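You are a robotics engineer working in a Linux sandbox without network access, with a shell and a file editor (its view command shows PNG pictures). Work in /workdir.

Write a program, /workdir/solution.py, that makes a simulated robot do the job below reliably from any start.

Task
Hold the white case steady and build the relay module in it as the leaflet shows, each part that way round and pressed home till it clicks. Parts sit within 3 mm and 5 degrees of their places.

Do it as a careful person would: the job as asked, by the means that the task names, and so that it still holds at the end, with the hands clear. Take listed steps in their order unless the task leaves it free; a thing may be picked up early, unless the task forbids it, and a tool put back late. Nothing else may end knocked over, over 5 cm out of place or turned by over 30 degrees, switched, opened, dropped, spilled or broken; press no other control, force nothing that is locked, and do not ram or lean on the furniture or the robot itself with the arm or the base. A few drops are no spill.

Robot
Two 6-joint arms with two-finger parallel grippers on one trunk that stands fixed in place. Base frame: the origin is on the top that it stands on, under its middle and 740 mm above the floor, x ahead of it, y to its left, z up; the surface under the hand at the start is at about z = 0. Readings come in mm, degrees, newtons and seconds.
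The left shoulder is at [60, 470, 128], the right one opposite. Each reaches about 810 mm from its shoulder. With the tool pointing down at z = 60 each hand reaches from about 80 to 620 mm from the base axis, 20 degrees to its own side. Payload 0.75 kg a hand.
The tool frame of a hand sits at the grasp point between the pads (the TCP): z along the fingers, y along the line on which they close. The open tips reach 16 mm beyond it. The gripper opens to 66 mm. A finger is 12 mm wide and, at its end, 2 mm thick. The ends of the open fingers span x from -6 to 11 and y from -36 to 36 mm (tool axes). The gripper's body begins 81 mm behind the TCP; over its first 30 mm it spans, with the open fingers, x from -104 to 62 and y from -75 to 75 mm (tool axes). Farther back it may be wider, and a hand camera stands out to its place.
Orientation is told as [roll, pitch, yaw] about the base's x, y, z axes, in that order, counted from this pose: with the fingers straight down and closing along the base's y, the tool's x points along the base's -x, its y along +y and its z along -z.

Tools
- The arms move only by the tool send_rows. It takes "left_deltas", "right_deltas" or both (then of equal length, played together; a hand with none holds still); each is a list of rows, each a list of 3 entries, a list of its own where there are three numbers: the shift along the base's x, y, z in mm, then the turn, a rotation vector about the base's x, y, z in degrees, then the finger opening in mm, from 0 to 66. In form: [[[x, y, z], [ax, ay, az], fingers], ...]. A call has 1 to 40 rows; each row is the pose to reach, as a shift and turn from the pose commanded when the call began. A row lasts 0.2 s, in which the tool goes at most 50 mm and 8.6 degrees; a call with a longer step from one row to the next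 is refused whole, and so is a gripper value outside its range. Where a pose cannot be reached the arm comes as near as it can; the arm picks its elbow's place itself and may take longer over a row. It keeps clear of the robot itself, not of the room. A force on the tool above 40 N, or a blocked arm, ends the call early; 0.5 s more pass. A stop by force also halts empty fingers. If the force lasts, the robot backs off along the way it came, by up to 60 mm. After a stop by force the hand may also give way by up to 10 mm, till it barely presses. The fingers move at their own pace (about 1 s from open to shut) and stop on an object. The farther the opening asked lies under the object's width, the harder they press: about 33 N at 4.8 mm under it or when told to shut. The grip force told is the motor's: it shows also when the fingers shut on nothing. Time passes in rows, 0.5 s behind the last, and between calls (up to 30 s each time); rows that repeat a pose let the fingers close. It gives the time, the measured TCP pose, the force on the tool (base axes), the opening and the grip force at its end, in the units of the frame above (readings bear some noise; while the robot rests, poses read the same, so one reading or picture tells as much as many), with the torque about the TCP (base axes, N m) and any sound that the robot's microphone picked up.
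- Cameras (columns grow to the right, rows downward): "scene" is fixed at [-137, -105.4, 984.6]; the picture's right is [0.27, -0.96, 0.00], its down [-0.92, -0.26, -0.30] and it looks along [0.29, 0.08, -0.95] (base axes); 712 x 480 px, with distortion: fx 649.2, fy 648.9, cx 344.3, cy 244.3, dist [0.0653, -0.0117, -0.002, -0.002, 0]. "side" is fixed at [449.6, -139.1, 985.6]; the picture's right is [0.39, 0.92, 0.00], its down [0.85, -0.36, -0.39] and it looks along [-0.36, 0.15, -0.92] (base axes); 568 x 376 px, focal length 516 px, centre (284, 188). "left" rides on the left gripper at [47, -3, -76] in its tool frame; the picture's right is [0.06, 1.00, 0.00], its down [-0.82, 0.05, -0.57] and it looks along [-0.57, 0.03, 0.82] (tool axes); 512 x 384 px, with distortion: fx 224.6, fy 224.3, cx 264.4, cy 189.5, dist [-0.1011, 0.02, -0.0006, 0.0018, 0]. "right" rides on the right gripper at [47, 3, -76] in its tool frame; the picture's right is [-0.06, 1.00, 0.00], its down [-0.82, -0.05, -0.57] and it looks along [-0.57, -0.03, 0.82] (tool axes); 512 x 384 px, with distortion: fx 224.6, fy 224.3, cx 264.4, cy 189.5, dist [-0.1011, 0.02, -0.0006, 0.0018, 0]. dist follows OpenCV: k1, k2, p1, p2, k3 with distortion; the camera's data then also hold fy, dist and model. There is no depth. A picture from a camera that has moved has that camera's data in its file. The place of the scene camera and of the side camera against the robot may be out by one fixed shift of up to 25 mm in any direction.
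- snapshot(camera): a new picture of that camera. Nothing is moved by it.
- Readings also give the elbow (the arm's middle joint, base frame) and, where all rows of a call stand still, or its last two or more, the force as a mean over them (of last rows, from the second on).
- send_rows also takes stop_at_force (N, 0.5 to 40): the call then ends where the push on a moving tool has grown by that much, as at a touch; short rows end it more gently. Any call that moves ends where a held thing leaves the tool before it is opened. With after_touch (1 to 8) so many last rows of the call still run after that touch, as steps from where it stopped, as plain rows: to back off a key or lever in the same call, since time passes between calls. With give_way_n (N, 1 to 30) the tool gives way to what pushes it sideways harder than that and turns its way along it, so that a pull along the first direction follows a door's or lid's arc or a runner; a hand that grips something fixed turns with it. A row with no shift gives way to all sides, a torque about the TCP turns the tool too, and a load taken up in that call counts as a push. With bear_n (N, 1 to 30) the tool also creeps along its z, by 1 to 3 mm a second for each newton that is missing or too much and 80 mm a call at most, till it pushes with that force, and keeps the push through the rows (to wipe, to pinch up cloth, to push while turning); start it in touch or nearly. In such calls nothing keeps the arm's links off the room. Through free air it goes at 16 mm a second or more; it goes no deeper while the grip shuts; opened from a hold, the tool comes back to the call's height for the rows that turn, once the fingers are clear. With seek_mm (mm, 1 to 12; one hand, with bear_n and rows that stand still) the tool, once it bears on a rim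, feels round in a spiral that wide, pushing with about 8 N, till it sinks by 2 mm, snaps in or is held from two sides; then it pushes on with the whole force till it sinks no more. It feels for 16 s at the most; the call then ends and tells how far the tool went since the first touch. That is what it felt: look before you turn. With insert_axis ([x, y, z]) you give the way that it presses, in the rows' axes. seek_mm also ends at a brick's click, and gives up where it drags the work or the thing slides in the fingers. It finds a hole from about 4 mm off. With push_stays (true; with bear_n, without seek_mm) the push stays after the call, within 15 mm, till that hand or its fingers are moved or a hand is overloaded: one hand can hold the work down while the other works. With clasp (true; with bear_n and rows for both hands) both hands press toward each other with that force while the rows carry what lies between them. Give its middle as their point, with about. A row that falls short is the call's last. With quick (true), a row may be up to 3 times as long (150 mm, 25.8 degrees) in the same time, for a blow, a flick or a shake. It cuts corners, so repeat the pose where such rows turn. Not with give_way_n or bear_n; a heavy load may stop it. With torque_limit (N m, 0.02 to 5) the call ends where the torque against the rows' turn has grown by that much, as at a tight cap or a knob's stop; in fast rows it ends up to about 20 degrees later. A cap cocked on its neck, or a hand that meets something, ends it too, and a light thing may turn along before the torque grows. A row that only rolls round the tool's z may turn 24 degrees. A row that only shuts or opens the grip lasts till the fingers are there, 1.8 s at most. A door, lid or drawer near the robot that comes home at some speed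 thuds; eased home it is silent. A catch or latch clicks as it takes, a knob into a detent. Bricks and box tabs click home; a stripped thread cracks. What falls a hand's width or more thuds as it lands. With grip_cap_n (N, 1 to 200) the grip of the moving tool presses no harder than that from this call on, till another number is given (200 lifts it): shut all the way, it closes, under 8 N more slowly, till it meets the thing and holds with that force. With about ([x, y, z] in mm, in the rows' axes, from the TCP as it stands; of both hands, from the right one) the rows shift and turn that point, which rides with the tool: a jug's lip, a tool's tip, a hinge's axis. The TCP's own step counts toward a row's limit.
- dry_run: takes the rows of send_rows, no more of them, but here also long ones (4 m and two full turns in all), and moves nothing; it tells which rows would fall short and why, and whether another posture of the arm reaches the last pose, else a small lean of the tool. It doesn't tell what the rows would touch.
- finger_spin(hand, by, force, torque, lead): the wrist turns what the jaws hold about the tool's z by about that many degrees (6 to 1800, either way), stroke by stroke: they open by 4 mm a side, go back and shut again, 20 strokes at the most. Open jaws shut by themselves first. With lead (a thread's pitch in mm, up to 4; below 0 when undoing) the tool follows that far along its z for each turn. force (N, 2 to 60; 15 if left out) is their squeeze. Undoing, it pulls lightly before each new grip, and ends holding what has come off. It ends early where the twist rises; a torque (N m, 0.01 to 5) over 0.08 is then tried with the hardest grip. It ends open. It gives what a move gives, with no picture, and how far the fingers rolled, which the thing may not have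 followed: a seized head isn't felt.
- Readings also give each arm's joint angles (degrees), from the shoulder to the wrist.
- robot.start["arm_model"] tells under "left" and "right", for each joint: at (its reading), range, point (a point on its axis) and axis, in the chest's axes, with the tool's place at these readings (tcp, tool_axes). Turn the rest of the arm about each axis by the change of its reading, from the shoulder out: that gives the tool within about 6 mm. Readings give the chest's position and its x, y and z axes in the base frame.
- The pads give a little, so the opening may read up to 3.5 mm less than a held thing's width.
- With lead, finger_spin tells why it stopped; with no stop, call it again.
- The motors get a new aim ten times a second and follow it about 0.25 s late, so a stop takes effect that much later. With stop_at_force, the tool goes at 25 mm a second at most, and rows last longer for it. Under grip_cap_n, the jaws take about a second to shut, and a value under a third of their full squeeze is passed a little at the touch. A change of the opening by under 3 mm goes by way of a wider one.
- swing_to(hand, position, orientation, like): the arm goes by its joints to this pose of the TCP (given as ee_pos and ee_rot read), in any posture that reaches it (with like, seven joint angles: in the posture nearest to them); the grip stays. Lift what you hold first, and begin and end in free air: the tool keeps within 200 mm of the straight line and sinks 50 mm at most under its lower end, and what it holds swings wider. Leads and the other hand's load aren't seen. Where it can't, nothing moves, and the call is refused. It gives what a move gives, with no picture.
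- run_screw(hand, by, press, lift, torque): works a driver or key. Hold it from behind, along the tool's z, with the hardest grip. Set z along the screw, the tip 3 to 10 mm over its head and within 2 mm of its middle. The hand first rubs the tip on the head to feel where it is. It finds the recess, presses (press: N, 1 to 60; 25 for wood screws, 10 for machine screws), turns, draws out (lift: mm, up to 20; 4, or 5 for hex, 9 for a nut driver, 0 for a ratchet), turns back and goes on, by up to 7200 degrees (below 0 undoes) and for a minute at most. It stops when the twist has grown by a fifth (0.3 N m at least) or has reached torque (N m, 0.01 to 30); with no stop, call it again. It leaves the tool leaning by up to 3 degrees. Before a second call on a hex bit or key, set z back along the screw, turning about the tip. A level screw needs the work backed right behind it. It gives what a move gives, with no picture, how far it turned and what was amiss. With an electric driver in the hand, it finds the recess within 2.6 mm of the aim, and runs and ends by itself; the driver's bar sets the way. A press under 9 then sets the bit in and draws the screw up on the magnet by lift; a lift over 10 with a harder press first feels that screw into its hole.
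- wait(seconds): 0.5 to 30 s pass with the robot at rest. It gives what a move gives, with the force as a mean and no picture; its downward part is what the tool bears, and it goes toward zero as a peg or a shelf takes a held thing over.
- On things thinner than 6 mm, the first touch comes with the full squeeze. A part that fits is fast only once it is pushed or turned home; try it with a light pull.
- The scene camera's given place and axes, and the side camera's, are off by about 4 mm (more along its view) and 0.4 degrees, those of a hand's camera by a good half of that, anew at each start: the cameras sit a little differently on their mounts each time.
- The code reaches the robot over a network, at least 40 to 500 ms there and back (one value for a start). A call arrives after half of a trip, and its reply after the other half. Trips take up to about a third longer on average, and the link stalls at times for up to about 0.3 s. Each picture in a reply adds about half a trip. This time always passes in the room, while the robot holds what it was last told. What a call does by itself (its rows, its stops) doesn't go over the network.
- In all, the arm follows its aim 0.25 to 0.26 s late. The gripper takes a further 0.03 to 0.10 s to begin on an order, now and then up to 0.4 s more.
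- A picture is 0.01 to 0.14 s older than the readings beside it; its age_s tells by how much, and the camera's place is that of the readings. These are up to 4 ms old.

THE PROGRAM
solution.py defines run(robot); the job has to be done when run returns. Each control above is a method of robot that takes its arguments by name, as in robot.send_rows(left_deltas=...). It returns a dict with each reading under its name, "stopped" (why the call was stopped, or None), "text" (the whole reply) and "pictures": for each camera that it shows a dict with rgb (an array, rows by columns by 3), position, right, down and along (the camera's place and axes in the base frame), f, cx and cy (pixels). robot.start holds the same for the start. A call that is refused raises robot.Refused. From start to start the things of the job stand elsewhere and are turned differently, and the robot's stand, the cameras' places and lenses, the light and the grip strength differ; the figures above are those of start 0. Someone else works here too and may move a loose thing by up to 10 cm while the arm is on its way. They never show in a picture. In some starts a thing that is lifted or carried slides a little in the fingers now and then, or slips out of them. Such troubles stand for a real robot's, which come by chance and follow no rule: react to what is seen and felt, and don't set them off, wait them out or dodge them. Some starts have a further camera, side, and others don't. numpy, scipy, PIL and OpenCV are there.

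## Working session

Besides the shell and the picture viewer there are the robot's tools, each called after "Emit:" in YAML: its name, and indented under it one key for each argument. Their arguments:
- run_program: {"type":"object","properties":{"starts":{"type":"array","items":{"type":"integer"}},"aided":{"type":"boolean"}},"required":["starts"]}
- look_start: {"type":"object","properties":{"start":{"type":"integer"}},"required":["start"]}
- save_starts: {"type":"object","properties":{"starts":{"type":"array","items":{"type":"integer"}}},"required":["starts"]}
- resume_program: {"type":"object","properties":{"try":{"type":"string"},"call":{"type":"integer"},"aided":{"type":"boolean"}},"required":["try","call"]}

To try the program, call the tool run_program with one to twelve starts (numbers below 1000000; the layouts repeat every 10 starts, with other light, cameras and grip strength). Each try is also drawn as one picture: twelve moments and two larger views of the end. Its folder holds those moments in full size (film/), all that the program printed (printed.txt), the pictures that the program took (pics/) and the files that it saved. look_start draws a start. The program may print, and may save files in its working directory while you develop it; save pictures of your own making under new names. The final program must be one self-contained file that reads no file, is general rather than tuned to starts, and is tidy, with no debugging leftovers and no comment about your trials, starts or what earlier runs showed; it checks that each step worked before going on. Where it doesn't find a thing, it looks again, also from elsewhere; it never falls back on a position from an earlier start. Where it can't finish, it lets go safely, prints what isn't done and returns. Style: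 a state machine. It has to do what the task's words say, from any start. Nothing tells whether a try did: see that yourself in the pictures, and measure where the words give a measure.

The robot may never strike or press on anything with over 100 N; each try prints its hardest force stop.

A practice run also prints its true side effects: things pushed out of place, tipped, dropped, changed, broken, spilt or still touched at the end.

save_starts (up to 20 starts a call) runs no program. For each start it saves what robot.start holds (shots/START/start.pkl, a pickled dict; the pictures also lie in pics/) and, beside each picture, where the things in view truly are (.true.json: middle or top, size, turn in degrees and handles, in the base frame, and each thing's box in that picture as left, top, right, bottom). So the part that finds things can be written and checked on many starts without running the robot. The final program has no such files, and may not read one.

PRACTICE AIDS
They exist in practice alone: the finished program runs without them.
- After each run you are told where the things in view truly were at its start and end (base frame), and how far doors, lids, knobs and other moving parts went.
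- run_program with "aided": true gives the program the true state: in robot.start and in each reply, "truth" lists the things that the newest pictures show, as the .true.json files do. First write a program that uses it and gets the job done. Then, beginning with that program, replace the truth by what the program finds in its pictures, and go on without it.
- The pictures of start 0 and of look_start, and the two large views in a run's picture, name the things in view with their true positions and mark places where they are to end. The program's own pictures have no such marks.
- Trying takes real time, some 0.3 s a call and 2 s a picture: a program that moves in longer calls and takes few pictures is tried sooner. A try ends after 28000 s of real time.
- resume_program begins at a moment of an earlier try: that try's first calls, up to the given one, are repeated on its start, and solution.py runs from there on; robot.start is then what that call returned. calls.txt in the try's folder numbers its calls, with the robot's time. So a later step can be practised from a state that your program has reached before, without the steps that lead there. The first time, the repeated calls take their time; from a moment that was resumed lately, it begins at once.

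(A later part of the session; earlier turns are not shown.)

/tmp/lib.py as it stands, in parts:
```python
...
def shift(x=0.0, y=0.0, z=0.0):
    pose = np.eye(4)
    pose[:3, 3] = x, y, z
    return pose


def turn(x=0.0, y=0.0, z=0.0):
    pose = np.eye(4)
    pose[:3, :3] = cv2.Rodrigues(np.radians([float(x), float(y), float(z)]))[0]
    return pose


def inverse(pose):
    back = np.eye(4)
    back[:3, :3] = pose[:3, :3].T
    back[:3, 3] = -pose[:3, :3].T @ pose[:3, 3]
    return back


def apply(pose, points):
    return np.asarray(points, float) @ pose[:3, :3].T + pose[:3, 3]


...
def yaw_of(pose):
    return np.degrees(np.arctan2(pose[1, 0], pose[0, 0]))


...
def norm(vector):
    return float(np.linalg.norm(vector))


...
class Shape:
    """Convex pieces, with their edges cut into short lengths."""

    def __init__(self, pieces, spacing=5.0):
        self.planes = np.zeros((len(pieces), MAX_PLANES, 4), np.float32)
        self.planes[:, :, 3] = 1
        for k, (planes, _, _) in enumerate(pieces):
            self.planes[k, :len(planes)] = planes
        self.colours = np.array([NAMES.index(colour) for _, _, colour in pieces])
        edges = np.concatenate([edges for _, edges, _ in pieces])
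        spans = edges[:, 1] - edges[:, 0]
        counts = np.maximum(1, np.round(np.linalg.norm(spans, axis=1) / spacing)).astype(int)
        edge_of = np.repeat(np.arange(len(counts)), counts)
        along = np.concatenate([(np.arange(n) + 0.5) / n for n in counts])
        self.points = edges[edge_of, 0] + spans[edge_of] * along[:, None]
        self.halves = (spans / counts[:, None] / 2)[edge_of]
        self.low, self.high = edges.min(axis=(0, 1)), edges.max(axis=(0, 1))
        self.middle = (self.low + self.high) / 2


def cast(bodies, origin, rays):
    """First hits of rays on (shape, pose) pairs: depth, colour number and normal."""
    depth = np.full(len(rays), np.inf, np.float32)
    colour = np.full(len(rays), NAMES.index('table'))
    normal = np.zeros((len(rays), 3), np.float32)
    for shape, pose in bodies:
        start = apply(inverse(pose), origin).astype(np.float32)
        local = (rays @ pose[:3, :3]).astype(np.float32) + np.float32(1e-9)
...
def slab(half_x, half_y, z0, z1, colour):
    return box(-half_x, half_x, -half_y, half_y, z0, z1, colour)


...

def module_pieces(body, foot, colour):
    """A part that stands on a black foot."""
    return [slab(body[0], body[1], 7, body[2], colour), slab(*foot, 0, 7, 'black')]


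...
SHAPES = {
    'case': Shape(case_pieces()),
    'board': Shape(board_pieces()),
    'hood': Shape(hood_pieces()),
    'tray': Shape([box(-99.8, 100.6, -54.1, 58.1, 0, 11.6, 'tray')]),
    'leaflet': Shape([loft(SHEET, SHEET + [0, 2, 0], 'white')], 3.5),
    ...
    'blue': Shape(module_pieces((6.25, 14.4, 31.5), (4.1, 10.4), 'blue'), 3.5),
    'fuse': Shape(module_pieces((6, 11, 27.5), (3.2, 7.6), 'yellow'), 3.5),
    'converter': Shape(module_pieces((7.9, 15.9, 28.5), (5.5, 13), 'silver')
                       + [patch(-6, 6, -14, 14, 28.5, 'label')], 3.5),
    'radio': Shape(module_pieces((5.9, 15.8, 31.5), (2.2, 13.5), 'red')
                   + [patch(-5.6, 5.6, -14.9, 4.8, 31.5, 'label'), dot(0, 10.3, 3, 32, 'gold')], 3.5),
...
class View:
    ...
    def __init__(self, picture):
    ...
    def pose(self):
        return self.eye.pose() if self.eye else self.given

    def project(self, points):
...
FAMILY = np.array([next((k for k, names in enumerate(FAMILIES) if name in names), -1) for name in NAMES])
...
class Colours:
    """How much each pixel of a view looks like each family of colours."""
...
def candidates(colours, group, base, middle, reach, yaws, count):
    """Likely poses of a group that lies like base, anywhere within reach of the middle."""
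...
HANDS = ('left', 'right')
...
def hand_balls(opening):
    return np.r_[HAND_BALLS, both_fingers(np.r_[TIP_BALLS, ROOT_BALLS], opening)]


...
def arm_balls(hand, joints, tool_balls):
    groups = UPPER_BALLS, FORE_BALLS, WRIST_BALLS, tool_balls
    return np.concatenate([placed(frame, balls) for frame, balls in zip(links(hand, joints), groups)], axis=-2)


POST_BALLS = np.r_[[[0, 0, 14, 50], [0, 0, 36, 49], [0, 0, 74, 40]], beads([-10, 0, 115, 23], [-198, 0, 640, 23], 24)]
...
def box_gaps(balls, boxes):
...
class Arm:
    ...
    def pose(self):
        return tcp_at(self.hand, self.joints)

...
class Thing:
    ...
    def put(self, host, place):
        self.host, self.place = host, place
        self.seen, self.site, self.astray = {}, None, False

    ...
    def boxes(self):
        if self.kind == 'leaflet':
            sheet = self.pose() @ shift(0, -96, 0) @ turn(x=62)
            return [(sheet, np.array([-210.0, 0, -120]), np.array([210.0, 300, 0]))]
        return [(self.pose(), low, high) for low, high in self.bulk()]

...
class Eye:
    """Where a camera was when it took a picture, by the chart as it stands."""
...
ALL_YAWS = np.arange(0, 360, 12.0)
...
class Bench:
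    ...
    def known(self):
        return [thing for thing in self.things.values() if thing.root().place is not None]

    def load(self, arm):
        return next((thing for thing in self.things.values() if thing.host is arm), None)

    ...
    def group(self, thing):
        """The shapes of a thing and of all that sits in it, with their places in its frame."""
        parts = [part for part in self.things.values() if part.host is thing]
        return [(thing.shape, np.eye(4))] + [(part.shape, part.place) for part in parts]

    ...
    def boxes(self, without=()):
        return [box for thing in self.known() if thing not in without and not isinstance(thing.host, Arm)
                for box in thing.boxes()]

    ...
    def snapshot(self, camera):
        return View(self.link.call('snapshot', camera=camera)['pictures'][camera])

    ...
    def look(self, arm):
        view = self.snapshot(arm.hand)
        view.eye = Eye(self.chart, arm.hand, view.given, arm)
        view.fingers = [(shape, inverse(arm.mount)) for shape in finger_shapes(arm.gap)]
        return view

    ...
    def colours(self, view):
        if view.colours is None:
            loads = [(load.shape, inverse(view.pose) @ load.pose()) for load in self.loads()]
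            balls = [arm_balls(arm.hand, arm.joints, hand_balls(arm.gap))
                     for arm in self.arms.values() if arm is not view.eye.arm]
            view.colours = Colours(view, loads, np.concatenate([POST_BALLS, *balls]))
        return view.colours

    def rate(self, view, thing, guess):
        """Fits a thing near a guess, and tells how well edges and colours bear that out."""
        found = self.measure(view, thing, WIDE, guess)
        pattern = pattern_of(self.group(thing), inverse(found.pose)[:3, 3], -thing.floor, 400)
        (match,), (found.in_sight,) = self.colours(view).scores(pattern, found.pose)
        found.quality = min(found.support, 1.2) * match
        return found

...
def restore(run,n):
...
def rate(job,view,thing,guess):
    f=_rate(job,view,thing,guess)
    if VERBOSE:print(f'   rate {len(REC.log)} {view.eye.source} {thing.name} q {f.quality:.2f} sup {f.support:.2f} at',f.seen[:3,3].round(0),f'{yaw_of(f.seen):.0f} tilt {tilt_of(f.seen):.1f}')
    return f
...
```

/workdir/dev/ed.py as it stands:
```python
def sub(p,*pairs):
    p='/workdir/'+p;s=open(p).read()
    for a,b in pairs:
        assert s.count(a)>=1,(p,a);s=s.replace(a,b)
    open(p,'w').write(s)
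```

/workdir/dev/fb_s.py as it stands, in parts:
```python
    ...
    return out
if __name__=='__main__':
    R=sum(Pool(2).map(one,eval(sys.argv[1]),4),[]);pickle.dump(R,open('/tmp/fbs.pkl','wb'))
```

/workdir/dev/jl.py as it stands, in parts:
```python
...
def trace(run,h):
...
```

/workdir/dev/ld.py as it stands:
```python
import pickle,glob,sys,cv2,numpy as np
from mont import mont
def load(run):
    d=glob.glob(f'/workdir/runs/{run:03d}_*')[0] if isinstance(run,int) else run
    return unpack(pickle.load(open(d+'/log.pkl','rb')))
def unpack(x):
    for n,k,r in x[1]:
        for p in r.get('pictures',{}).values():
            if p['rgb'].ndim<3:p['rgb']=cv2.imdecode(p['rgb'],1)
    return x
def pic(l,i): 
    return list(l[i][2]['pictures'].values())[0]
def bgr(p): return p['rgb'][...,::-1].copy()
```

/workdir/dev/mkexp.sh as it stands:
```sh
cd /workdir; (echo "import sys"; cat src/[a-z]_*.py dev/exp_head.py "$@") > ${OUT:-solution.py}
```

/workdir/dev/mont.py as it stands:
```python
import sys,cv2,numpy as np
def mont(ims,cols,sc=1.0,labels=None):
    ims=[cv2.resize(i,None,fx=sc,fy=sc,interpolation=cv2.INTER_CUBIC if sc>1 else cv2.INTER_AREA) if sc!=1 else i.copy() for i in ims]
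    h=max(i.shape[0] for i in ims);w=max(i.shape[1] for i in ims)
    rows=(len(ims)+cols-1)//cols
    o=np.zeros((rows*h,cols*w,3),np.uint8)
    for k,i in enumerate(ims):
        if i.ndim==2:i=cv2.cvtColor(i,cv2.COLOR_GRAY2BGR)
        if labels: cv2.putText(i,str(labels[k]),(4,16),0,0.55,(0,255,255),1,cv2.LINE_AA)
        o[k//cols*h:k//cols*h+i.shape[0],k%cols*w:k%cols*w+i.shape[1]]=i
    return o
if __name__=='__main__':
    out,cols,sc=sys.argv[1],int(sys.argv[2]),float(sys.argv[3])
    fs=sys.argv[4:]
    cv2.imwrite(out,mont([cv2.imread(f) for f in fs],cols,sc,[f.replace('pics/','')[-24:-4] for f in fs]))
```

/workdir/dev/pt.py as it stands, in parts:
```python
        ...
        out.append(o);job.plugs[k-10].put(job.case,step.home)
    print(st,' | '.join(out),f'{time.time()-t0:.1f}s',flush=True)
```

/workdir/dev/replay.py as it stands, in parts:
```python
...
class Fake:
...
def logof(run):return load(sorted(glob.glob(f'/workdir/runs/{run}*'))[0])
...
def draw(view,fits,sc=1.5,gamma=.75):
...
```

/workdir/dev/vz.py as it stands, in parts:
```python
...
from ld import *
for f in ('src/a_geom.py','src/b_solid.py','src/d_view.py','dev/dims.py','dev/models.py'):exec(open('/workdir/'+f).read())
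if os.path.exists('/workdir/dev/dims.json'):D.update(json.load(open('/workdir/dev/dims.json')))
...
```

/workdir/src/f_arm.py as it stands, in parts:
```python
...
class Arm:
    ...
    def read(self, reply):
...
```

Emit:
run_program:
  starts: [10,12,14,15,18]
  aided: true

```text
start 10: the program ran to its end; ended at 428 s after 251 calls; force stops 0; side effects: none; picture: runs/050_start10/film.png
truly, at the start (base frame, mm): white module case middle [167.0, 38.0, 7.0], turned -64.0 degrees; green relay board middle [55.0, 281.0, 28.0], turned -89.0 degrees; orange relay middle [203.0, -155.0, 21.0], turned -76.0 degrees; blue relay middle [226.0, -248.0, 21.0], turned -76.0 degrees; blue relay middle [215.0, -201.0, 21.0], turned -76.0 degrees; orange relay middle [238.0, -295.0, 21.0], turned -76.0 degrees; silver converter module middle [155.0, -208.0, 20.0], turned -76.0 degrees; red radio module middle [144.0, -165.0, 22.0], turned -76.0 degrees; yellow fuse middle [164.0, -245.0, 19.0], turned -76.0 degrees; grey module hood middle [224.0, 262.0, 24.0], turned -103.0 degrees; black display middle [178.0, -303.0, 15.0], turned -76.0 degrees; green terminal plug middle [-67.0, -113.0, 7.0], turned -80.0 degrees; green terminal plug middle [64.0, -202.0, 7.0], turned -64.0 degrees; green terminal plug middle [-2.0, -259.0, 7.0], turned 53.0 degrees; green terminal plug middle [-30.0, -343.0, 7.0], turned 121.0 degrees; leaflet middle [384.0, 120.0, 133.0], turned -90.0 degrees
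truly, at the end (base frame, mm): white module case middle [168.0, 39.0, 7.0], turned -64.0 degrees; green relay board middle [168.0, 39.0, 24.0], turned -64.0 degrees; orange relay middle [206.0, -81.0, 16.0], turned -73.0 degrees; blue relay middle [225.0, -248.0, 21.0], turned -76.0 degrees; blue relay middle [145.0, -151.0, 28.0], turned -73.0 degrees; orange relay middle [237.0, -295.0, 21.0], turned -76.0 degrees; silver converter module middle [103.0, -42.0, 8.0], turned -25.0 degrees; red radio module middle [68.0, -61.0, 7.0], turned 104.0 degrees; yellow fuse middle [162.0, -245.0, 19.0], turned -76.0 degrees; grey module hood middle [224.0, 262.0, 24.0], turned -103.0 degrees; black display middle [187.0, -278.0, 22.0], turned -68.0 degrees; green terminal plug middle [-67.0, -113.0, 7.0], turned -80.0 degrees; green terminal plug middle [88.0, -150.0, 7.0], turned -60.0 degrees; green terminal plug middle [-2.0, -259.0, 7.0], turned 53.0 degrees; green terminal plug middle [-30.0, -343.0, 7.0], turned 121.0 degrees; parts holder middle [192.0, -232.0, 6.0], turned -76.0 degrees
Not done: orange relay 1, blue relay 1, blue relay 2, orange relay 2, converter, fuse, radio, hood, display, front left plug, front right plug, back right plug, back left plug
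DROP 97 radio [156.4  29.2] [68.0, -61.0, 7.0] 90 [0.0, 13.0] in tray frame [-193.2  -76.8] case [  46.6 -131. ]
DROP 133 display [ 212.  -114.3] [184.0, -267.0, 33.0] 152 [12.0, 54.0] in tray frame [ 34.8 -14.2] case [ 282.6 -116.7]
DROP 154 converter [167.9 -14.2] [103.0, -42.0, 8.0] 90 [0.0, 16.0] in tray frame [-203.1  -38.1] case [ 44.7 -91.2]
DROP 175 orange relay 1 [171.1  35.3] [206.0, -81.0, 16.0] 0 [0.0, 32.0] in tray frame [-140.1   52.7] case [125.  -15.5]
DROP 198 blue relay 1 [195.8  -9.4] [145.0, -151.0, 28.0] 180 [12.0, 44.0] in tray frame [-87.1 -23.8] case [ 161.2 -101. ]
DROP 218 fuse [ 160.3 -245.6] [162.0, -245.0, 19.0] 0 [5.0, 33.0] in tray frame [  8.  -29.8] case [ 253.1 -126.9]
DROP 250 plug 1 [111.2 -10.9] [88.0, -150.0, 7.0] 90 [0.0, 13.0] in tray frame [-102.1  -78.4] case [ 135.3 -151.8]
real 425s cpu 53s

start 12: the program ran to its end; ended at 529 s after 270 calls; force stops 0; side effects: none; picture: runs/050_start12/film.png
truly, at the start (base frame, mm): white module case middle [181.0, 22.0, 7.0], turned -56.0 degrees; green relay board middle [48.0, 278.0, 28.0], turned -118.0 degrees; orange relay middle [315.0, -244.0, 21.0], turned -125.0 degrees; blue relay middle [261.0, -323.0, 21.0], turned -125.0 degrees; blue relay middle [288.0, -283.0, 21.0], turned -125.0 degrees; orange relay middle [233.0, -362.0, 21.0], turned -125.0 degrees; silver converter module middle [243.0, -243.0, 20.0], turned -125.0 degrees; red radio module middle [268.0, -206.0, 22.0], turned -125.0 degrees; yellow fuse middle [222.0, -274.0, 19.0], turned -125.0 degrees; grey module hood middle [224.0, 274.0, 24.0], turned -69.0 degrees; black display middle [187.0, -323.0, 15.0], turned -125.0 degrees; green terminal plug middle [102.0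, -156.0, 7.0], turned -121.0 degrees; green terminal plug middle [33.0, -155.0, 7.0], turned -121.0 degrees; green terminal plug middle [66.0, -216.0, 7.0], turned 101.0 degrees; green terminal plug middle [56.0, -278.0, 7.0], turned 55.0 degrees; leaflet middle [465.0, 107.0, 133.0], turned -106.0 degrees
truly, at the end (base frame, mm): white module case middle [180.0, 23.0, 7.0], turned -56.0 degrees; green relay board middle [180.0, 23.0, 24.0], turned -56.0 degrees; orange relay middle [315.0, -245.0, 21.0], turned -124.0 degrees; blue relay middle [260.0, -324.0, 21.0], turned -125.0 degrees; blue relay middle [276.0, -216.0, 18.0], turned -172.0 degrees; orange relay middle [275.0, -268.0, 18.0], turned -92.0 degrees; silver converter module middle [260.0, -131.0, 15.0], turned -104.0 degrees; red radio module middle [375.0, -161.0, 7.0], turned -11.0 degrees; yellow fuse middle [181.0, -143.0, 11.0], turned -105.0 degrees; grey module hood middle [224.0, 274.0, 24.0], turned -69.0 degrees; black display middle [198.0, -293.0, 22.0], turned -119.0 degrees; green terminal plug middle [102.0, -156.0, 7.0], turned -121.0 degrees; green terminal plug middle [26.0, -101.0, 7.0], turned -50.0 degrees; green terminal plug middle [66.0, -216.0, 7.0], turned 101.0 degrees; green terminal plug middle [56.0, -278.0, 7.0], turned 55.0 degrees; parts holder middle [251.0, -289.0, 6.0], turned -125.0 degrees
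  ! 48 ['stopped in row 1 (left hand): the held thing left the tool; the commanded pose is now the measured one']
ALIGN: the left arm was held up: stopped in row 1 (left hand): the held thing left the tool; the commanded pose is now the measured one
Not done: orange relay 1, blue relay 1, blue relay 2, orange relay 2, converter, fuse, radio, hood, display, front left plug, front right plug, back right plug, back left plug
DROP 132 converter [219.  -17.6] [260.0, -131.0, 15.0] 0 [0.0, 29.0] in tray frame [-135.   -73.9] case [175.6 -15. ]
DROP 152 radio [227.4 -38.7] [375.0, -161.0, 7.0] 90 [0.0, 13.0] in tray frame [-176.4   37.5] case [265.3  63.3]
DROP 172 blue relay 1 [ 297.7 -136.3] [276.0, -215.0, 18.0] 90 [12.0, 25.0] in tray frame [-75.9 -12.5] case [254.3 -48.5]
DROP 200 orange relay 2 [ 267.8 -125.9] [275.0, -267.0, 18.0] 90 [12.0, 25.0] in tray frame [-33.2  16.4] case [296.7 -78.4]
DROP 221 fuse [205.3 -24.9] [181.0, -143.0, 11.0] 90 [0.0, 22.0] in tray frame [ -80.9 -132.1] case [141.3 -86.4]
DROP 247 display [ 218.  -167.9] [198.0, -293.0, 22.0] 0 [12.0, 32.0] in tray frame [ 32.3 -32.3] case [ 274.8 -156.9]
DROP 269 plug 1 [ 82.2 -26.1] [26.0, -101.0, 7.0] 90 [0.0, 13.0] in tray frame [ -26.7 -283.1] case [  19.5 -190.8]
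real 497s cpu 66s

start 14: the program ran to its end; ended at 366 s after 201 calls; force stops 0; side effects: none; picture: runs/050_start14/film.png
truly, at the start (base frame, mm): white module case middle [156.0, 26.0, 7.0], turned -56.0 degrees; green relay board middle [-6.0, 260.0, 28.0], turned -69.0 degrees; orange relay middle [210.0, -179.0, 21.0], turned -79.0 degrees; blue relay middle [228.0, -273.0, 21.0], turned -79.0 degrees; blue relay middle [219.0, -226.0, 21.0], turned -79.0 degrees; orange relay middle [237.0, -320.0, 21.0], turned -79.0 degrees; silver converter module middle [158.0, -230.0, 20.0], turned -79.0 degrees; red radio module middle [150.0, -186.0, 22.0], turned -79.0 degrees; yellow fuse middle [165.0, -267.0, 19.0], turned -79.0 degrees; grey module hood middle [216.0, 321.0, 24.0], turned -109.0 degrees; black display middle [177.0, -326.0, 15.0], turned -79.0 degrees; green terminal plug middle [-14.0, -90.0, 7.0], turned -114.0 degrees; green terminal plug middle [20.0, -154.0, 7.0], turned -116.0 degrees; green terminal plug middle [-40.0, -235.0, 7.0], turned 71.0 degrees; green terminal plug middle [8.0, -229.0, 7.0], turned 117.0 degrees; leaflet middle [420.0, 60.0, 133.0], turned -97.0 degrees
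truly, at the end (base frame, mm): white module case middle [156.0, 26.0, 7.0], turned -56.0 degrees; green relay board middle [156.0, 26.0, 24.0], turned -56.0 degrees; orange relay middle [91.0, -197.0, 6.0], turned 12.0 degrees; blue relay middle [228.0, -274.0, 21.0], turned -79.0 degrees; blue relay middle [218.0, -227.0, 21.0], turned -79.0 degrees; orange relay middle [237.0, -321.0, 21.0], turned -79.0 degrees; silver converter module middle [135.0, -131.0, 8.0], turned -52.0 degrees; red radio module middle [219.0, -91.0, 7.0], turned 14.0 degrees; yellow fuse middle [184.0, -175.0, 18.0], turned -59.0 degrees; grey module hood middle [216.0, 321.0, 24.0], turned -109.0 degrees; black display middle [190.0, -281.0, 22.0], turned -76.0 degrees; green terminal plug middle [-14.0, -90.0, 7.0], turned -114.0 degrees; green terminal plug middle [20.0, -154.0, 7.0], turned -116.0 degrees; green terminal plug middle [-40.0, -235.0, 7.0], turned 71.0 degrees; green terminal plug middle [8.0, -229.0, 7.0], turned 117.0 degrees; parts holder middle [195.0, -256.0, 6.0], turned -79.0 degrees
Not done: orange relay 1, blue relay 1, blue relay 2, orange relay 2, converter, fuse, radio, hood, display, front left plug, front right plug, back right plug, back left plug
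DROP 84 converter [160.3 -37.1] [136.0, -132.0, 8.0] 90 [0.0, 16.0] in tray frame [-130.5  -27.9] case [122.4 -99.5]
DROP 105 orange relay 1 [179.1 -19.9] [91.0, -197.0, 6.0] 90 [0.0, 13.0] in tray frame [-75.2 -84.6] case [ 151.6 -172.9]
DROP 127 fuse [172.7 -48.6] [185.0, -174.0, 18.0] 90 [12.0, 24.0] in tray frame [-80.1  12.4] case [184.6 -81.8]
DROP 147 radio [135.9  46.5] [219.0, -91.0, 7.0] 90 [0.0, 13.0] in tray frame [-155.1   61.8] case [134.2  -7.7]
DROP 200 display [ 212.4 -144.4] [190.0, -281.0, 22.0] 0 [12.0, 32.0] in tray frame [25.5 -3. ] case [ 276.2 -137. ]
Traceback (most recent call last):
.  File "solution.py", line 2592, in run
.    try:main(r)
.        ~~~~^^^
.  File "solution.py", line 2619, in main
.    take=best_first(takes)[0];part=take.thing;arm=job.arms['right'];job.pick(take)
.         ~~~~~~~~~~~~~~~~~^^^
.IndexError: list index out of range
.
real 364s cpu 50s

start 15: the program ran to its end; ended at 356 s after 239 calls; force stops 0; side effects: none; picture: runs/050_start15/film.png
truly, at the start (base frame, mm): white module case middle [142.0, 18.0, 7.0], turned -109.0 degrees; green relay board middle [17.0, 268.0, 28.0], turned -78.0 degrees; orange relay middle [209.0, -173.0, 21.0], turned -99.0 degrees; blue relay middle [195.0, -268.0, 21.0], turned -99.0 degrees; blue relay middle [202.0, -220.0, 21.0], turned -99.0 degrees; orange relay middle [187.0, -315.0, 21.0], turned -99.0 degrees; silver converter module middle [144.0, -203.0, 20.0], turned -99.0 degrees; red radio module middle [151.0, -160.0, 22.0], turned -99.0 degrees; yellow fuse middle [138.0, -241.0, 19.0], turned -99.0 degrees; grey module hood middle [150.0, 275.0, 24.0], turned -103.0 degrees; black display middle [129.0, -300.0, 15.0], turned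 -99.0 degrees; green terminal plug middle [-26.0, -162.0, 7.0], turned -80.0 degrees; green terminal plug middle [17.0, -161.0, 7.0], turned -89.0 degrees; green terminal plug middle [-23.0, -214.0, 7.0], turned 75.0 degrees; green terminal plug middle [25.0, -211.0, 7.0], turned 109.0 degrees; carton of rail clips middle [520.0, 455.0, 28.0], turned -86.0 degrees
truly, at the end (base frame, mm): white module case middle [142.0, 19.0, 7.0], turned -109.0 degrees; green relay board middle [142.0, 19.0, 24.0], turned -109.0 degrees; orange relay middle [209.0, -174.0, 21.0], turned -99.0 degrees; blue relay middle [194.0, -269.0, 21.0], turned -99.0 degrees; blue relay middle [284.0, -78.0, 6.0], turned 31.0 degrees; orange relay middle [196.0, -202.0, 18.0], turned 78.0 degrees; silver converter module middle [209.0, -91.0, 15.0], turned -46.0 degrees; red radio module middle [163.0, -33.0, 36.0], turned -89.0 degrees; yellow fuse middle [161.0, -144.0, 26.0], turned -103.0 degrees; grey module hood middle [150.0, 275.0, 24.0], turned -103.0 degrees; black display middle [159.0, -198.0, 22.0], turned -107.0 degrees; green terminal plug middle [67.0, -67.0, 7.0], turned -56.0 degrees; green terminal plug middle [17.0, -161.0, 7.0], turned -89.0 degrees; green terminal plug middle [-23.0, -214.0, 7.0], turned 75.0 degrees; green terminal plug middle [25.0, -211.0, 7.0], turned 109.0 degrees; parts holder middle [170.0, -241.0, 6.0], turned -99.0 degrees
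Not done: orange relay 1, blue relay 1, blue relay 2, orange relay 2, converter, fuse, radio, hood, display, front left plug, front right plug, back right plug, back left plug
DROP 83 converter [167.9 -28.5] [211.0, -98.0, 15.0] 180 [0.0, 29.0] in tray frame [-146.2   15.5] case [87.9 97.2]
DROP 103 blue relay 1 [201.6 -54.8] [284.0, -78.0, 6.0] 90 [0.0, 13.0] in tray frame [-176.4   85. ] case [ 45.6 159.9]
DROP 123 radio [159.2  43.3] [163.0, -33.0, 36.0] 90 [29.0, 42.0] in tray frame [-203.4  -40.9] case [41.7 30.9]
DROP 154 fuse [169.3 -20.5] [161.0, -144.0, 26.0] 0 [12.0, 40.0] in tray frame [-93.  -26.6] case [147.5  64.8]
DROP 186 display [175.  -87.6] [160.0, -198.0, 22.0] 0 [12.0, 32.0] in tray frame [-39.5 -19.8] case [199.   81.1]
DROP 216 orange relay 2 [ 226.4 -128.5] [196.0, -202.0, 18.0] 90 [12.0, 25.0] in tray frame [-40.8  16.8] case [191.1 116.8]
DROP 238 plug 1 [104.4   5.8] [67.0, -67.0, 7.0] 90 [0.0, 13.0] in tray frame [-155.7 -130.4] case [104.7 -48.7]
real 355s cpu 49s

start 18: the program ran to its end; ended at 308 s after 189 calls; force stops 0; side effects: none; picture: runs/050_start18/film.png
truly, at the start (base frame, mm): white module case middle [174.0, -5.0, 7.0], turned -90.0 degrees; green relay board middle [61.0, 297.0, 28.0], turned -71.0 degrees; orange relay middle [262.0, -177.0, 21.0], turned -87.0 degrees; blue relay middle [268.0, -272.0, 21.0], turned -87.0 degrees; blue relay middle [265.0, -224.0, 21.0], turned -87.0 degrees; orange relay middle [271.0, -320.0, 21.0], turned -87.0 degrees; silver converter module middle [204.0, -220.0, 20.0], turned -87.0 degrees; red radio module middle [202.0, -176.0, 22.0], turned -87.0 degrees; yellow fuse middle [207.0, -258.0, 19.0], turned -87.0 degrees; grey module hood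 middle [193.0, 270.0, 24.0], turned -103.0 degrees; black display middle [210.0, -318.0, 15.0], turned -87.0 degrees; green terminal plug middle [-9.0, -127.0, 7.0], turned -65.0 degrees; green terminal plug middle [79.0, -178.0, 7.0], turned -126.0 degrees; green terminal plug middle [18.0, -224.0, 7.0], turned 79.0 degrees; green terminal plug middle [4.0, -292.0, 7.0], turned 78.0 degrees; leaflet middle [486.0, 7.0, 133.0], turned -79.0 degrees
truly, at the end (base frame, mm): white module case middle [177.0, -1.0, 7.0], turned -92.0 degrees; green relay board middle [177.0, -1.0, 24.0], turned -92.0 degrees; orange relay middle [100.0, -101.0, 15.0], turned -115.0 degrees; blue relay middle [268.0, -273.0, 21.0], turned -86.0 degrees; blue relay middle [221.0, -199.0, 18.0], turned 79.0 degrees; orange relay middle [270.0, -320.0, 21.0], turned -86.0 degrees; silver converter module middle [282.0, -135.0, 15.0], turned -89.0 degrees; red radio module middle [268.0, -70.0, 16.0], turned -100.0 degrees; yellow fuse middle [204.0, -259.0, 21.0], turned -86.0 degrees; grey module hood middle [193.0, 270.0, 24.0], turned -103.0 degrees; black display middle [235.0, -259.0, 30.0], turned -84.0 degrees; green terminal plug middle [-9.0, -127.0, 7.0], turned -65.0 degrees; green terminal plug middle [79.0, -178.0, 7.0], turned -126.0 degrees; green terminal plug middle [18.0, -224.0, 7.0], turned 79.0 degrees; green terminal plug middle [4.0, -292.0, 7.0], turned 78.0 degrees; parts holder middle [238.0, -250.0, 6.0], turned -86.0 degrees
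Not done: orange relay 1, blue relay 1, blue relay 2, orange relay 2, converter, fuse, radio, hood, display, front left plug, front right plug, back right plug, back left plug
DROP 92 radio [168.2  23. ] [268.0, -70.0, 16.0] 90 [0.0, 32.0] in tray frame [-176.8   49.4] case [ 62.6 102. ]
DROP 124 display [ 232.1 -129.4] [239.0, -252.0, 28.0] 47 [7.0, 49.0] in tray frame [ 3.3 10.8] case [245.2  76.4]
DROP 146 converter [188.7 -24.9] [282.0, -136.0, 15.0] 180 [0.0, 29.0] in tray frame [-110.2   59.7] case [128.4 117.2]
DROP 167 orange relay 1 [190.1  -1.1] [100.0, -101.0, 15.0] 90 [0.0, 29.0] in tray frame [-154.7 -119.6] case [ 96.9 -65.3]
DROP 188 blue relay 1 [216.6 -37. ] [221.0, -199.0, 18.0] 90 [12.0, 25.0] in tray frame [-50.5  -4.1] case [192.5  57.8]
Traceback (most recent call last):
.  File "solution.py", line 2592, in run
.    try:main(r)
.        ~~~~^^^
.  File "solution.py", line 2619, in main
.    take=best_first(takes)[0];part=take.thing;arm=job.arms['right'];job.pick(take)
.         ~~~~~~~~~~~~~~~~~^^^
.IndexError: list index out of range
.
real 339s cpu 52s
```

```bash
cd /workdir/dev; cat > dr_make.py <<'E'
"""dataset of dropped parts: (run, ck, calls of the hand views, part name, truth)"""
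from replay import *
import re
D=[]
for d in sorted(glob.glob('/workdir/runs/050_*')):
    run=d.split('/')[-1];s,l=logof(run);T=open(d+'/trace.txt').read()
    for ck,(end,name,c,tilt,ft) in zip(re.findall(r'CK (\d+) \(\d+\) FALLEN',T),re.findall(r'DROP (\d+) (.*?) \[.*?\] (\[.*?\]) (\d+) (\[.*?\])',T)):
        calls=[i+1 for i in range(int(ck),int(end)) if l[i][0]=='snapshot']
        D.append(dict(run=run,ck=int(ck),name=name,centre=eval(c),tilt=int(tilt),ft=eval(ft),views=[(i,l[i-1][1]['camera'],{k:v for k,v in l[i-1][2].items() if k!='truth'},[l[j][2] for j in range(i) if 'left_ee_pos' in l[j][2]][-1]) for i in calls]))
pickle.dump(D,open('drops.pkl','wb'))
E
cat > dr_lib.py <<'E'
from replay import *
import replay
D=pickle.load(open('drops.pkl','rb'))
def setup(d):
    replay.REC=r=Fake(d['views'][0][3]|{'pictures':{'scene':0}});job=restore(d['run'],d['ck']);part=job.things[d['name']]
    def view(k):
        i,cam,rep,last=d['views'][k];r.snapshot=lambda camera:rep
        for a in job.arms.values():a.read(last)
        if cam in HANDS:return job.look(job.arms[cam])
        v=job.snapshot(cam);v.eye=Eye(job.chart,cam,v.given);return v
    return job,part,view
def crop(v,c,fits=(),half=45,sc=2.4):
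    u=v.project(apply(inverse(v.pose),c));o=draw(v,fits,sc);H=int(half*sc);o=cv2.copyMakeBorder(o,*[3*H]*4,cv2.BORDER_CONSTANT)
    x,y=np.clip(u*sc,-2*H,v.size*sc+2*H).astype(int)+3*H;return o[y-H:y+H,x-H:x+H]
E
cat > q.py <<'E'
from dr_lib import *
ims=[];L=[]
for n,d in enumerate(D):
    job,part,view=setup(d)
    for k in(-2,-1):ims.append(crop(view(k),d['centre'],half=40,sc=1.9));L.append(f"{n} {d['tilt']}")
cv2.imwrite('../v/a.png',mont(ims,10,1,L))
E
timeout 500 python dr_make.py; timeout 300 python q.py; ls -la drops.pkl
```

```text
-rw-r--r-- 1 agent agent 88671048 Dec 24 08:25 drops.pkl
```

View /workdir/v/a.png

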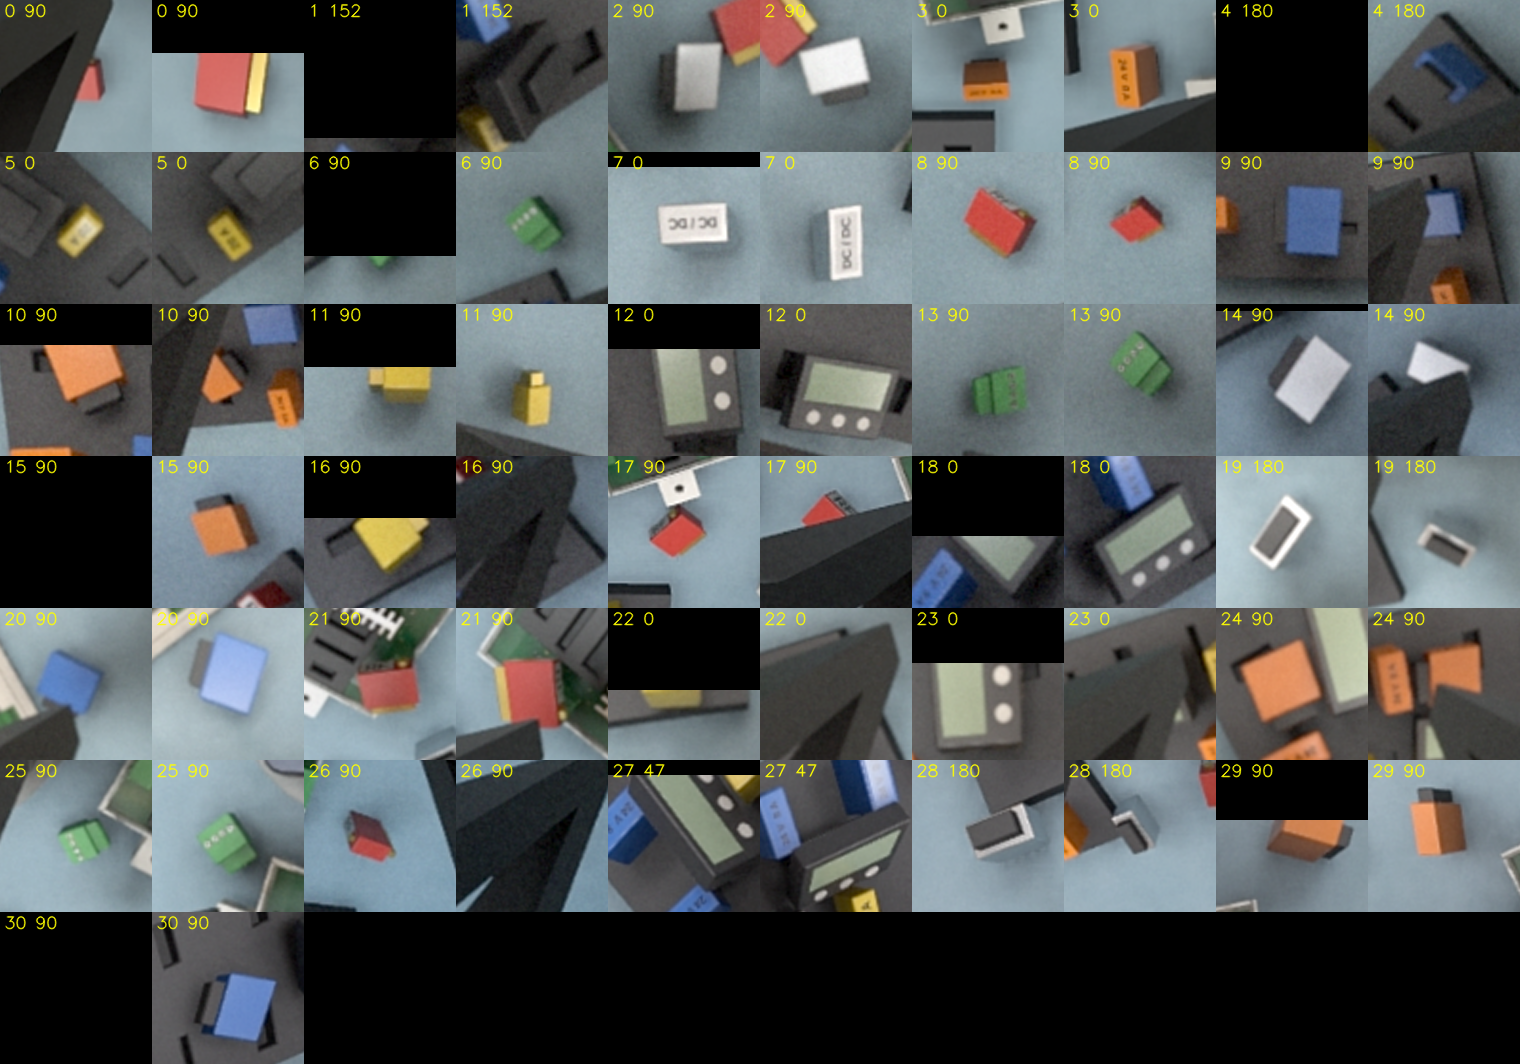

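```bash
cd /workdir/dev; cat > q.py <<'E'
from ed import sub
sub('src/c_models.py',
('''def module_pieces(body, foot, colour):
    """A part that stands on a black foot."""
    return [slab(body[0], body[1], 7, body[2], colour), slab(*foot, 0, 7, 'black')]
''','''def module_pieces(body, foot, colour, foot_colour='black'):
    """A part that stands on a foot."""
    return [slab(body[0], body[1], 7, body[2], colour), slab(*foot, 0, 7, foot_colour)]
'''),
("(3.2, 7.6), 'yellow')","(3.2, 7.6), 'yellow', 'yellow')"),
("(2.2, 13.5), 'red')","(2.2, 13.5), 'red', 'gold')"))
sub('src/b_solid.py',
('''    def __init__(self, pieces, spacing=5.0):
''','''    def __init__(self, pieces, spacing=5.0):
        self.pieces, self.spacing = pieces, spacing
'''),
('''        self.middle = (self.low + self.high) / 2
''','''        self.middle = (self.low + self.high) / 2

    def moved(self, pose):
        def moved_planes(planes):
            normals = planes[:, :3] @ pose[:3, :3].T
            return np.c_[normals, planes[:, 3] + normals @ pose[:3, 3]]

        return Shape([(moved_planes(planes), apply(pose, edges), colour) for planes, edges, colour in self.pieces],
                     self.spacing)
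'''))
E
python q.py; cd ..; OUT=/tmp/lib.py sh dev/mkexp.sh; cd dev; cat > dr_t.py <<'E'
from dr_lib import *
import replay
from functools import cache
replay.VERBOSE=0
FACES=[turn(),turn(y=90),turn(y=-90),turn(x=90),turn(x=-90),turn(y=180)]
@cache
def lying(kind,face):
    s=SHAPES[kind]
    if not face:return s
    c=apply(FACES[face],[s.low,s.high]);return s.moved(shift(*-c.mean(axis=0)[:2],-c[:,2].min())@FACES[face])
def hunt(job,view,thing,point):
    cam=inverse(view.pose);out=[]
    covers=[(t.shape,cam@t.pose()) for t in job.known() if t.shape and t.kind not in('tray','leaflet')]
    balls=[arm_balls(a.hand,a.joints,hand_balls(a.gap)) for a in job.arms.values() if a is not view.eye.arm]
    C=view.colours=Colours(view,covers,np.concatenate([POST_BALLS,*balls]));own=FAMILY[SHAPES[thing.kind].colours[0]];hid=C.maps[...,0]<0
    for level in(0,11.6):
        C.maps[...,0]=np.where(hid,-1,1-C.maps[...,own]*(not(level and own==2)))
        for face in range(6):
            thing.shape=lying(thing.kind,face)
            G=candidates(C,job.group(thing),np.eye(4),[*point,level],150,ALL_YAWS,2)
            for sc,g in G:
                on=box_gaps(np.array([[*g[:2,3],5,0]]),job.tray.boxes())[0]<0
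                if on!=(level>0) or sc<.45:continue
                for a in(0,180):
                    f=job.rate(view,thing,g@turn(z=a));f.face=face;f.level=level;f.sc=sc;out.append(f)
    return sorted(out,key=lambda f:-f.quality)
def grid_of(middle, reach, spacing):
    ticks = [np.arange(-(side // spacing), side // spacing + 1) * spacing for side in np.broadcast_to(reach, 2)]
    return np.array([[middle[0] + x, middle[1] + y, middle[2]] for x in ticks[0] for y in ticks[1]])
replay.grid_of=grid_of
if __name__=='__main__':
  ims=[];L=[]
  for n in eval(sys.argv[1]):
    d=D[n];job,part,view=setup(d);pt=part.pose()[:2,3].copy();part.put(None,None)
    for k in(-2,-1):
        v=view(k);t0=time.time();F=hunt(job,v,part,(pt+d['centre'][:2])/2)
        print(n,k,d['name'],d['tilt'],d['ft'],f'{time.time()-t0:.1f}s',' | '.join(f"f{f.face} l{f.level:.0f} q{f.quality:.2f} s{f.support:.2f} v{f.in_sight:.1f} e{norm(f.seen[:2,3]-d['centre'][:2]):.0f} y{yaw_of(f.seen):.0f}" for f in F[:4]),flush=True)
        ims.append(crop(v,d['centre'],F[:1],half=40,sc=1.9));L.append(f"{n} "+(f'f{F[0].face} {F[0].quality:.2f}' if F else ''))
  cv2.imwrite('../v/a.png',mont(ims,10,1,L))
E
timeout 570 python dr_t.py "range(31)"
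```

```text
0 -2 radio 90 [0.0, 13.0] 36.4s f2 l0 q0.47 s0.77 v0.2 e3 y-161 | f1 l0 q0.35 s0.44 v0.2 e2 y-147 | f2 l0 q0.32 s0.39 v0.3 e7 y19 | f1 l0 q0.26 s0.37 v0.4 e1 y33
0 -1 radio 90 [0.0, 13.0] 26.6s f1 l0 q0.79 s0.91 v0.7 e1 y-80 | f2 l0 q0.59 s0.78 v0.8 e1 y-170 | f2 l0 q0.46 s0.58 v0.9 e7 y10 | f1 l0 q0.44 s0.61 v0.8 e1 y3
1 -2 display 152 [12.0, 54.0] 17.7s f0 l12 q0.34 s0.40 v0.8 e92 y-166 | f0 l12 q0.29 s0.33 v0.8 e92 y14 | f0 l12 q0.25 s0.28 v0.9 e105 y-75 | f0 l12 q0.25 s0.28 v0.9 e105 y105
1 -1 display 152 [12.0, 54.0] 36.4s f1 l12 q0.42 s0.45 v0.8 e135 y94 | f5 l12 q0.38 s0.40 v1.0 e25 y-76 | f5 l12 q0.37 s0.39 v1.0 e25 y104 | f4 l12 q0.37 s0.40 v0.9 e17 y113
2 -2 converter 90 [0.0, 16.0] 20.8s f2 l0 q0.72 s0.83 v1.0 e1 y-9 | f1 l0 q0.70 s0.81 v1.0 e1 y166 | f0 l0 q0.51 s0.59 v1.0 e3 y169 | f0 l0 q0.50 s0.59 v1.0 e4 y-11
2 -1 converter 90 [0.0, 16.0] 22.0s f1 l0 q0.71 s0.89 v1.0 e2 y170 | f2 l0 q0.63 s0.79 v1.0 e2 y-6 | f2 l12 q0.38 s0.48 v0.6 e107 y120 | f1 l12 q0.34 s0.44 v0.6 e107 y-51
3 -2 orange relay 1 0 [0.0, 32.0] 21.4s f0 l0 q0.83 s0.94 v1.0 e3 y-75 | f0 l0 q0.81 s0.94 v1.0 e3 y105 | f2 l0 q0.44 s0.56 v0.9 e5 y108 | f0 l0 q0.42 s0.58 v0.8 e8 y-25
3 -1 orange relay 1 0 [0.0, 32.0] 21.1s f1 l0 q0.36 s0.53 v0.8 e4 y-67 | f0 l0 q0.26 s0.50 v1.0 e10 y27 | f2 l0 q0.26 s0.39 v0.8 e6 y139 | f0 l0 q0.26 s0.51 v1.0 e10 y-153
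4 -2 blue relay 1 180 [12.0, 44.0] 22.0s 
4 -1 blue relay 1 180 [12.0, 44.0] 23.7s f5 l12 q0.45 s0.53 v1.0 e2 y-49 | f2 l12 q0.45 s0.66 v1.0 e1 y-77 | f5 l12 q0.45 s0.52 v1.0 e2 y131 | f1 l12 q0.43 s0.66 v1.0 e3 y103
5 -2 fuse 0 [5.0, 33.0] 20.9s f3 l12 q0.39 s0.55 v0.7 e2 y-71 | f5 l12 q0.39 s0.54 v0.6 e2 y119 | f4 l12 q0.38 s0.52 v0.7 e2 y115 | f3 l12 q0.36 s0.47 v0.6 e5 y109
5 -1 fuse 0 [5.0, 33.0] 19.3s f0 l12 q0.59 s0.76 v0.5 e1 y-75 | f0 l12 q0.55 s0.76 v0.5 e1 y105 | f5 l12 q0.55 s0.68 v0.6 e3 y-71 | f5 l12 q0.55 s0.68 v0.5 e2 y108
6 -2 plug 1 90 [0.0, 13.0] 15.4s 
6 -1 plug 1 90 [0.0, 13.0] 25.7s f0 l0 q0.83 s0.94 v1.0 e2 y-59 | f0 l0 q0.62 s0.75 v1.0 e3 y121 | f1 l0 q0.52 s0.61 v1.0 e7 y-70 | f1 l0 q0.45 s0.59 v1.0 e7 y109
7 -2 converter 0 [0.0, 29.0] 23.8s f0 l0 q0.43 s0.50 v1.0 e7 y75 | f0 l0 q0.42 s0.50 v1.0 e7 y-105 | f0 l0 q0.20 s0.34 v1.0 e90 y-119 | f0 l0 q0.20 s0.34 v1.0 e90 y61
7 -1 converter 0 [0.0, 29.0] 16.0s f0 l0 q0.40 s0.52 v1.0 e8 y-110 | f0 l0 q0.40 s0.53 v1.0 e8 y70 | f2 l12 q0.37 s0.55 v0.7 e53 y147 | f2 l12 q0.32 s0.49 v0.7 e53 y-33
8 -2 radio 90 [0.0, 13.0] 13.8s f2 l0 q0.75 s0.85 v1.0 e5 y15 | f2 l0 q0.74 s0.83 v1.0 e7 y18 | f2 l0 q0.55 s0.64 v1.0 e9 y-165 | f2 l0 q0.52 s0.58 v1.0 e11 y-160
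8 -1 radio 90 [0.0, 13.0] 22.6s f2 l0 q0.64 s0.77 v1.0 e7 y12 | f2 l0 q0.55 s0.67 v1.0 e10 y-169 | f1 l0 q0.43 s0.54 v1.0 e6 y-147 | f2 l0 q0.41 s0.54 v1.0 e12 y90
9 -2 blue relay 1 90 [12.0, 25.0] 18.7s f1 l12 q0.76 s0.82 v1.0 e14 y-37 | f1 l12 q0.75 s0.81 v1.0 e7 y142 | f2 l12 q0.73 s0.79 v1.0 e7 y-41 | f2 l12 q0.73 s0.80 v1.0 e14 y140
9 -1 blue relay 1 90 [12.0, 25.0] 25.1s f2 l12 q0.51 s0.74 v0.5 e18 y144 | f4 l12 q0.34 s0.50 v0.8 e23 y-135 | f1 l12 q0.33 s0.49 v0.5 e11 y128 | f1 l12 q0.32 s0.49 v0.6 e17 y-52
10 -2 orange relay 2 90 [12.0, 25.0] 30.0s f1 l12 q0.76 s0.90 v0.7 e8 y-105 | f1 l12 q0.59 s0.74 v0.5 e13 y72 | f3 l12 q0.33 s0.46 v1.0 e9 y-116 | f4 l12 q0.31 s0.43 v0.9 e10 y60
10 -1 orange relay 2 90 [12.0, 25.0] 23.2s f2 l12 q0.40 s0.52 v0.6 e11 y-31 | f1 l12 q0.40 s0.53 v0.6 e11 y151 | f1 l12 q0.36 s0.50 v0.5 e12 y-29 | f2 l12 q0.33 s0.45 v0.4 e12 y149
11 -2 fuse 90 [0.0, 22.0] 20.0s f3 l0 q0.77 s0.90 v0.7 e9 y-110 | f2 l0 q0.60 s0.74 v0.5 e10 y-7 | f3 l0 q0.60 s0.72 v0.7 e9 y69 | f4 l0 q0.54 s0.65 v0.7 e9 y63
11 -1 fuse 90 [0.0, 22.0] 18.1s f1 l0 q0.45 s0.58 v1.0 e9 y151 | f0 l0 q0.40 s0.56 v1.0 e11 y177 | f0 l0 q0.36 s0.58 v1.0 e11 y-3 | f4 l0 q0.35 s0.44 v1.0 e9 y102
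12 -2 display 0 [12.0, 32.0] 24.9s f5 l12 q0.45 s0.47 v1.0 e47 y55 | f5 l12 q0.45 s0.46 v1.0 e47 y-125 | f3 l12 q0.31 s0.32 v1.0 e63 y51 | f4 l12 q0.31 s0.32 v1.0 e50 y-153
```

```bash
cd /workdir/dev; cat > q.py <<'E'
from dr_t import *
import cProfile,pstats
d=D[9];job,part,view=setup(d);part.put(None,None);v=view(-2)
cProfile.run("hunt(job,v,part,d['centre'][:2])",'/tmp/p');pstats.Stats('/tmp/p').sort_stats('cumtime').print_stats(14)
E
timeout 300 python q.py | tail -22 | cut -c1-130; uptime
```

```text
         572256 function calls (571978 primitive calls) in 26.914 seconds

   Ordered by: cumulative time
   List reduced from 273 to 14 due to restriction <14>

   ncalls  tottime  percall  cumtime  percall filename:lineno(function)
        1    0.000    0.000   26.914   26.914 {built-in method builtins.exec}
        1    0.000    0.000   26.913   26.913 <string>:1(<module>)
        1    0.005    0.005   26.913   26.913 /workdir/dev/dr_t.py:11(hunt)
       12    0.020    0.002   25.488    2.124 <string>:614(candidates)
      696    0.041    0.000   23.469    0.034 <string>:624(swept)
      718    8.425    0.012   23.390    0.033 <string>:557(scores)
     4779   12.493    0.003   12.986    0.003 <string>:325(project)
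      430    0.948    0.002    1.910    0.004 <string>:572(pattern_of)
      408    0.025    0.000    1.854    0.005 <string>:621(seen_at)
     1831    0.009    0.000    1.457    0.001 {method 'clip' of 'numpy.ndarray' objects}
       22    0.000    0.000    1.314    0.060 <string>:2553(rate)


 08:36:51 up 15:50,  0 users,  load average: 1.68, 1.72, 1.23
```

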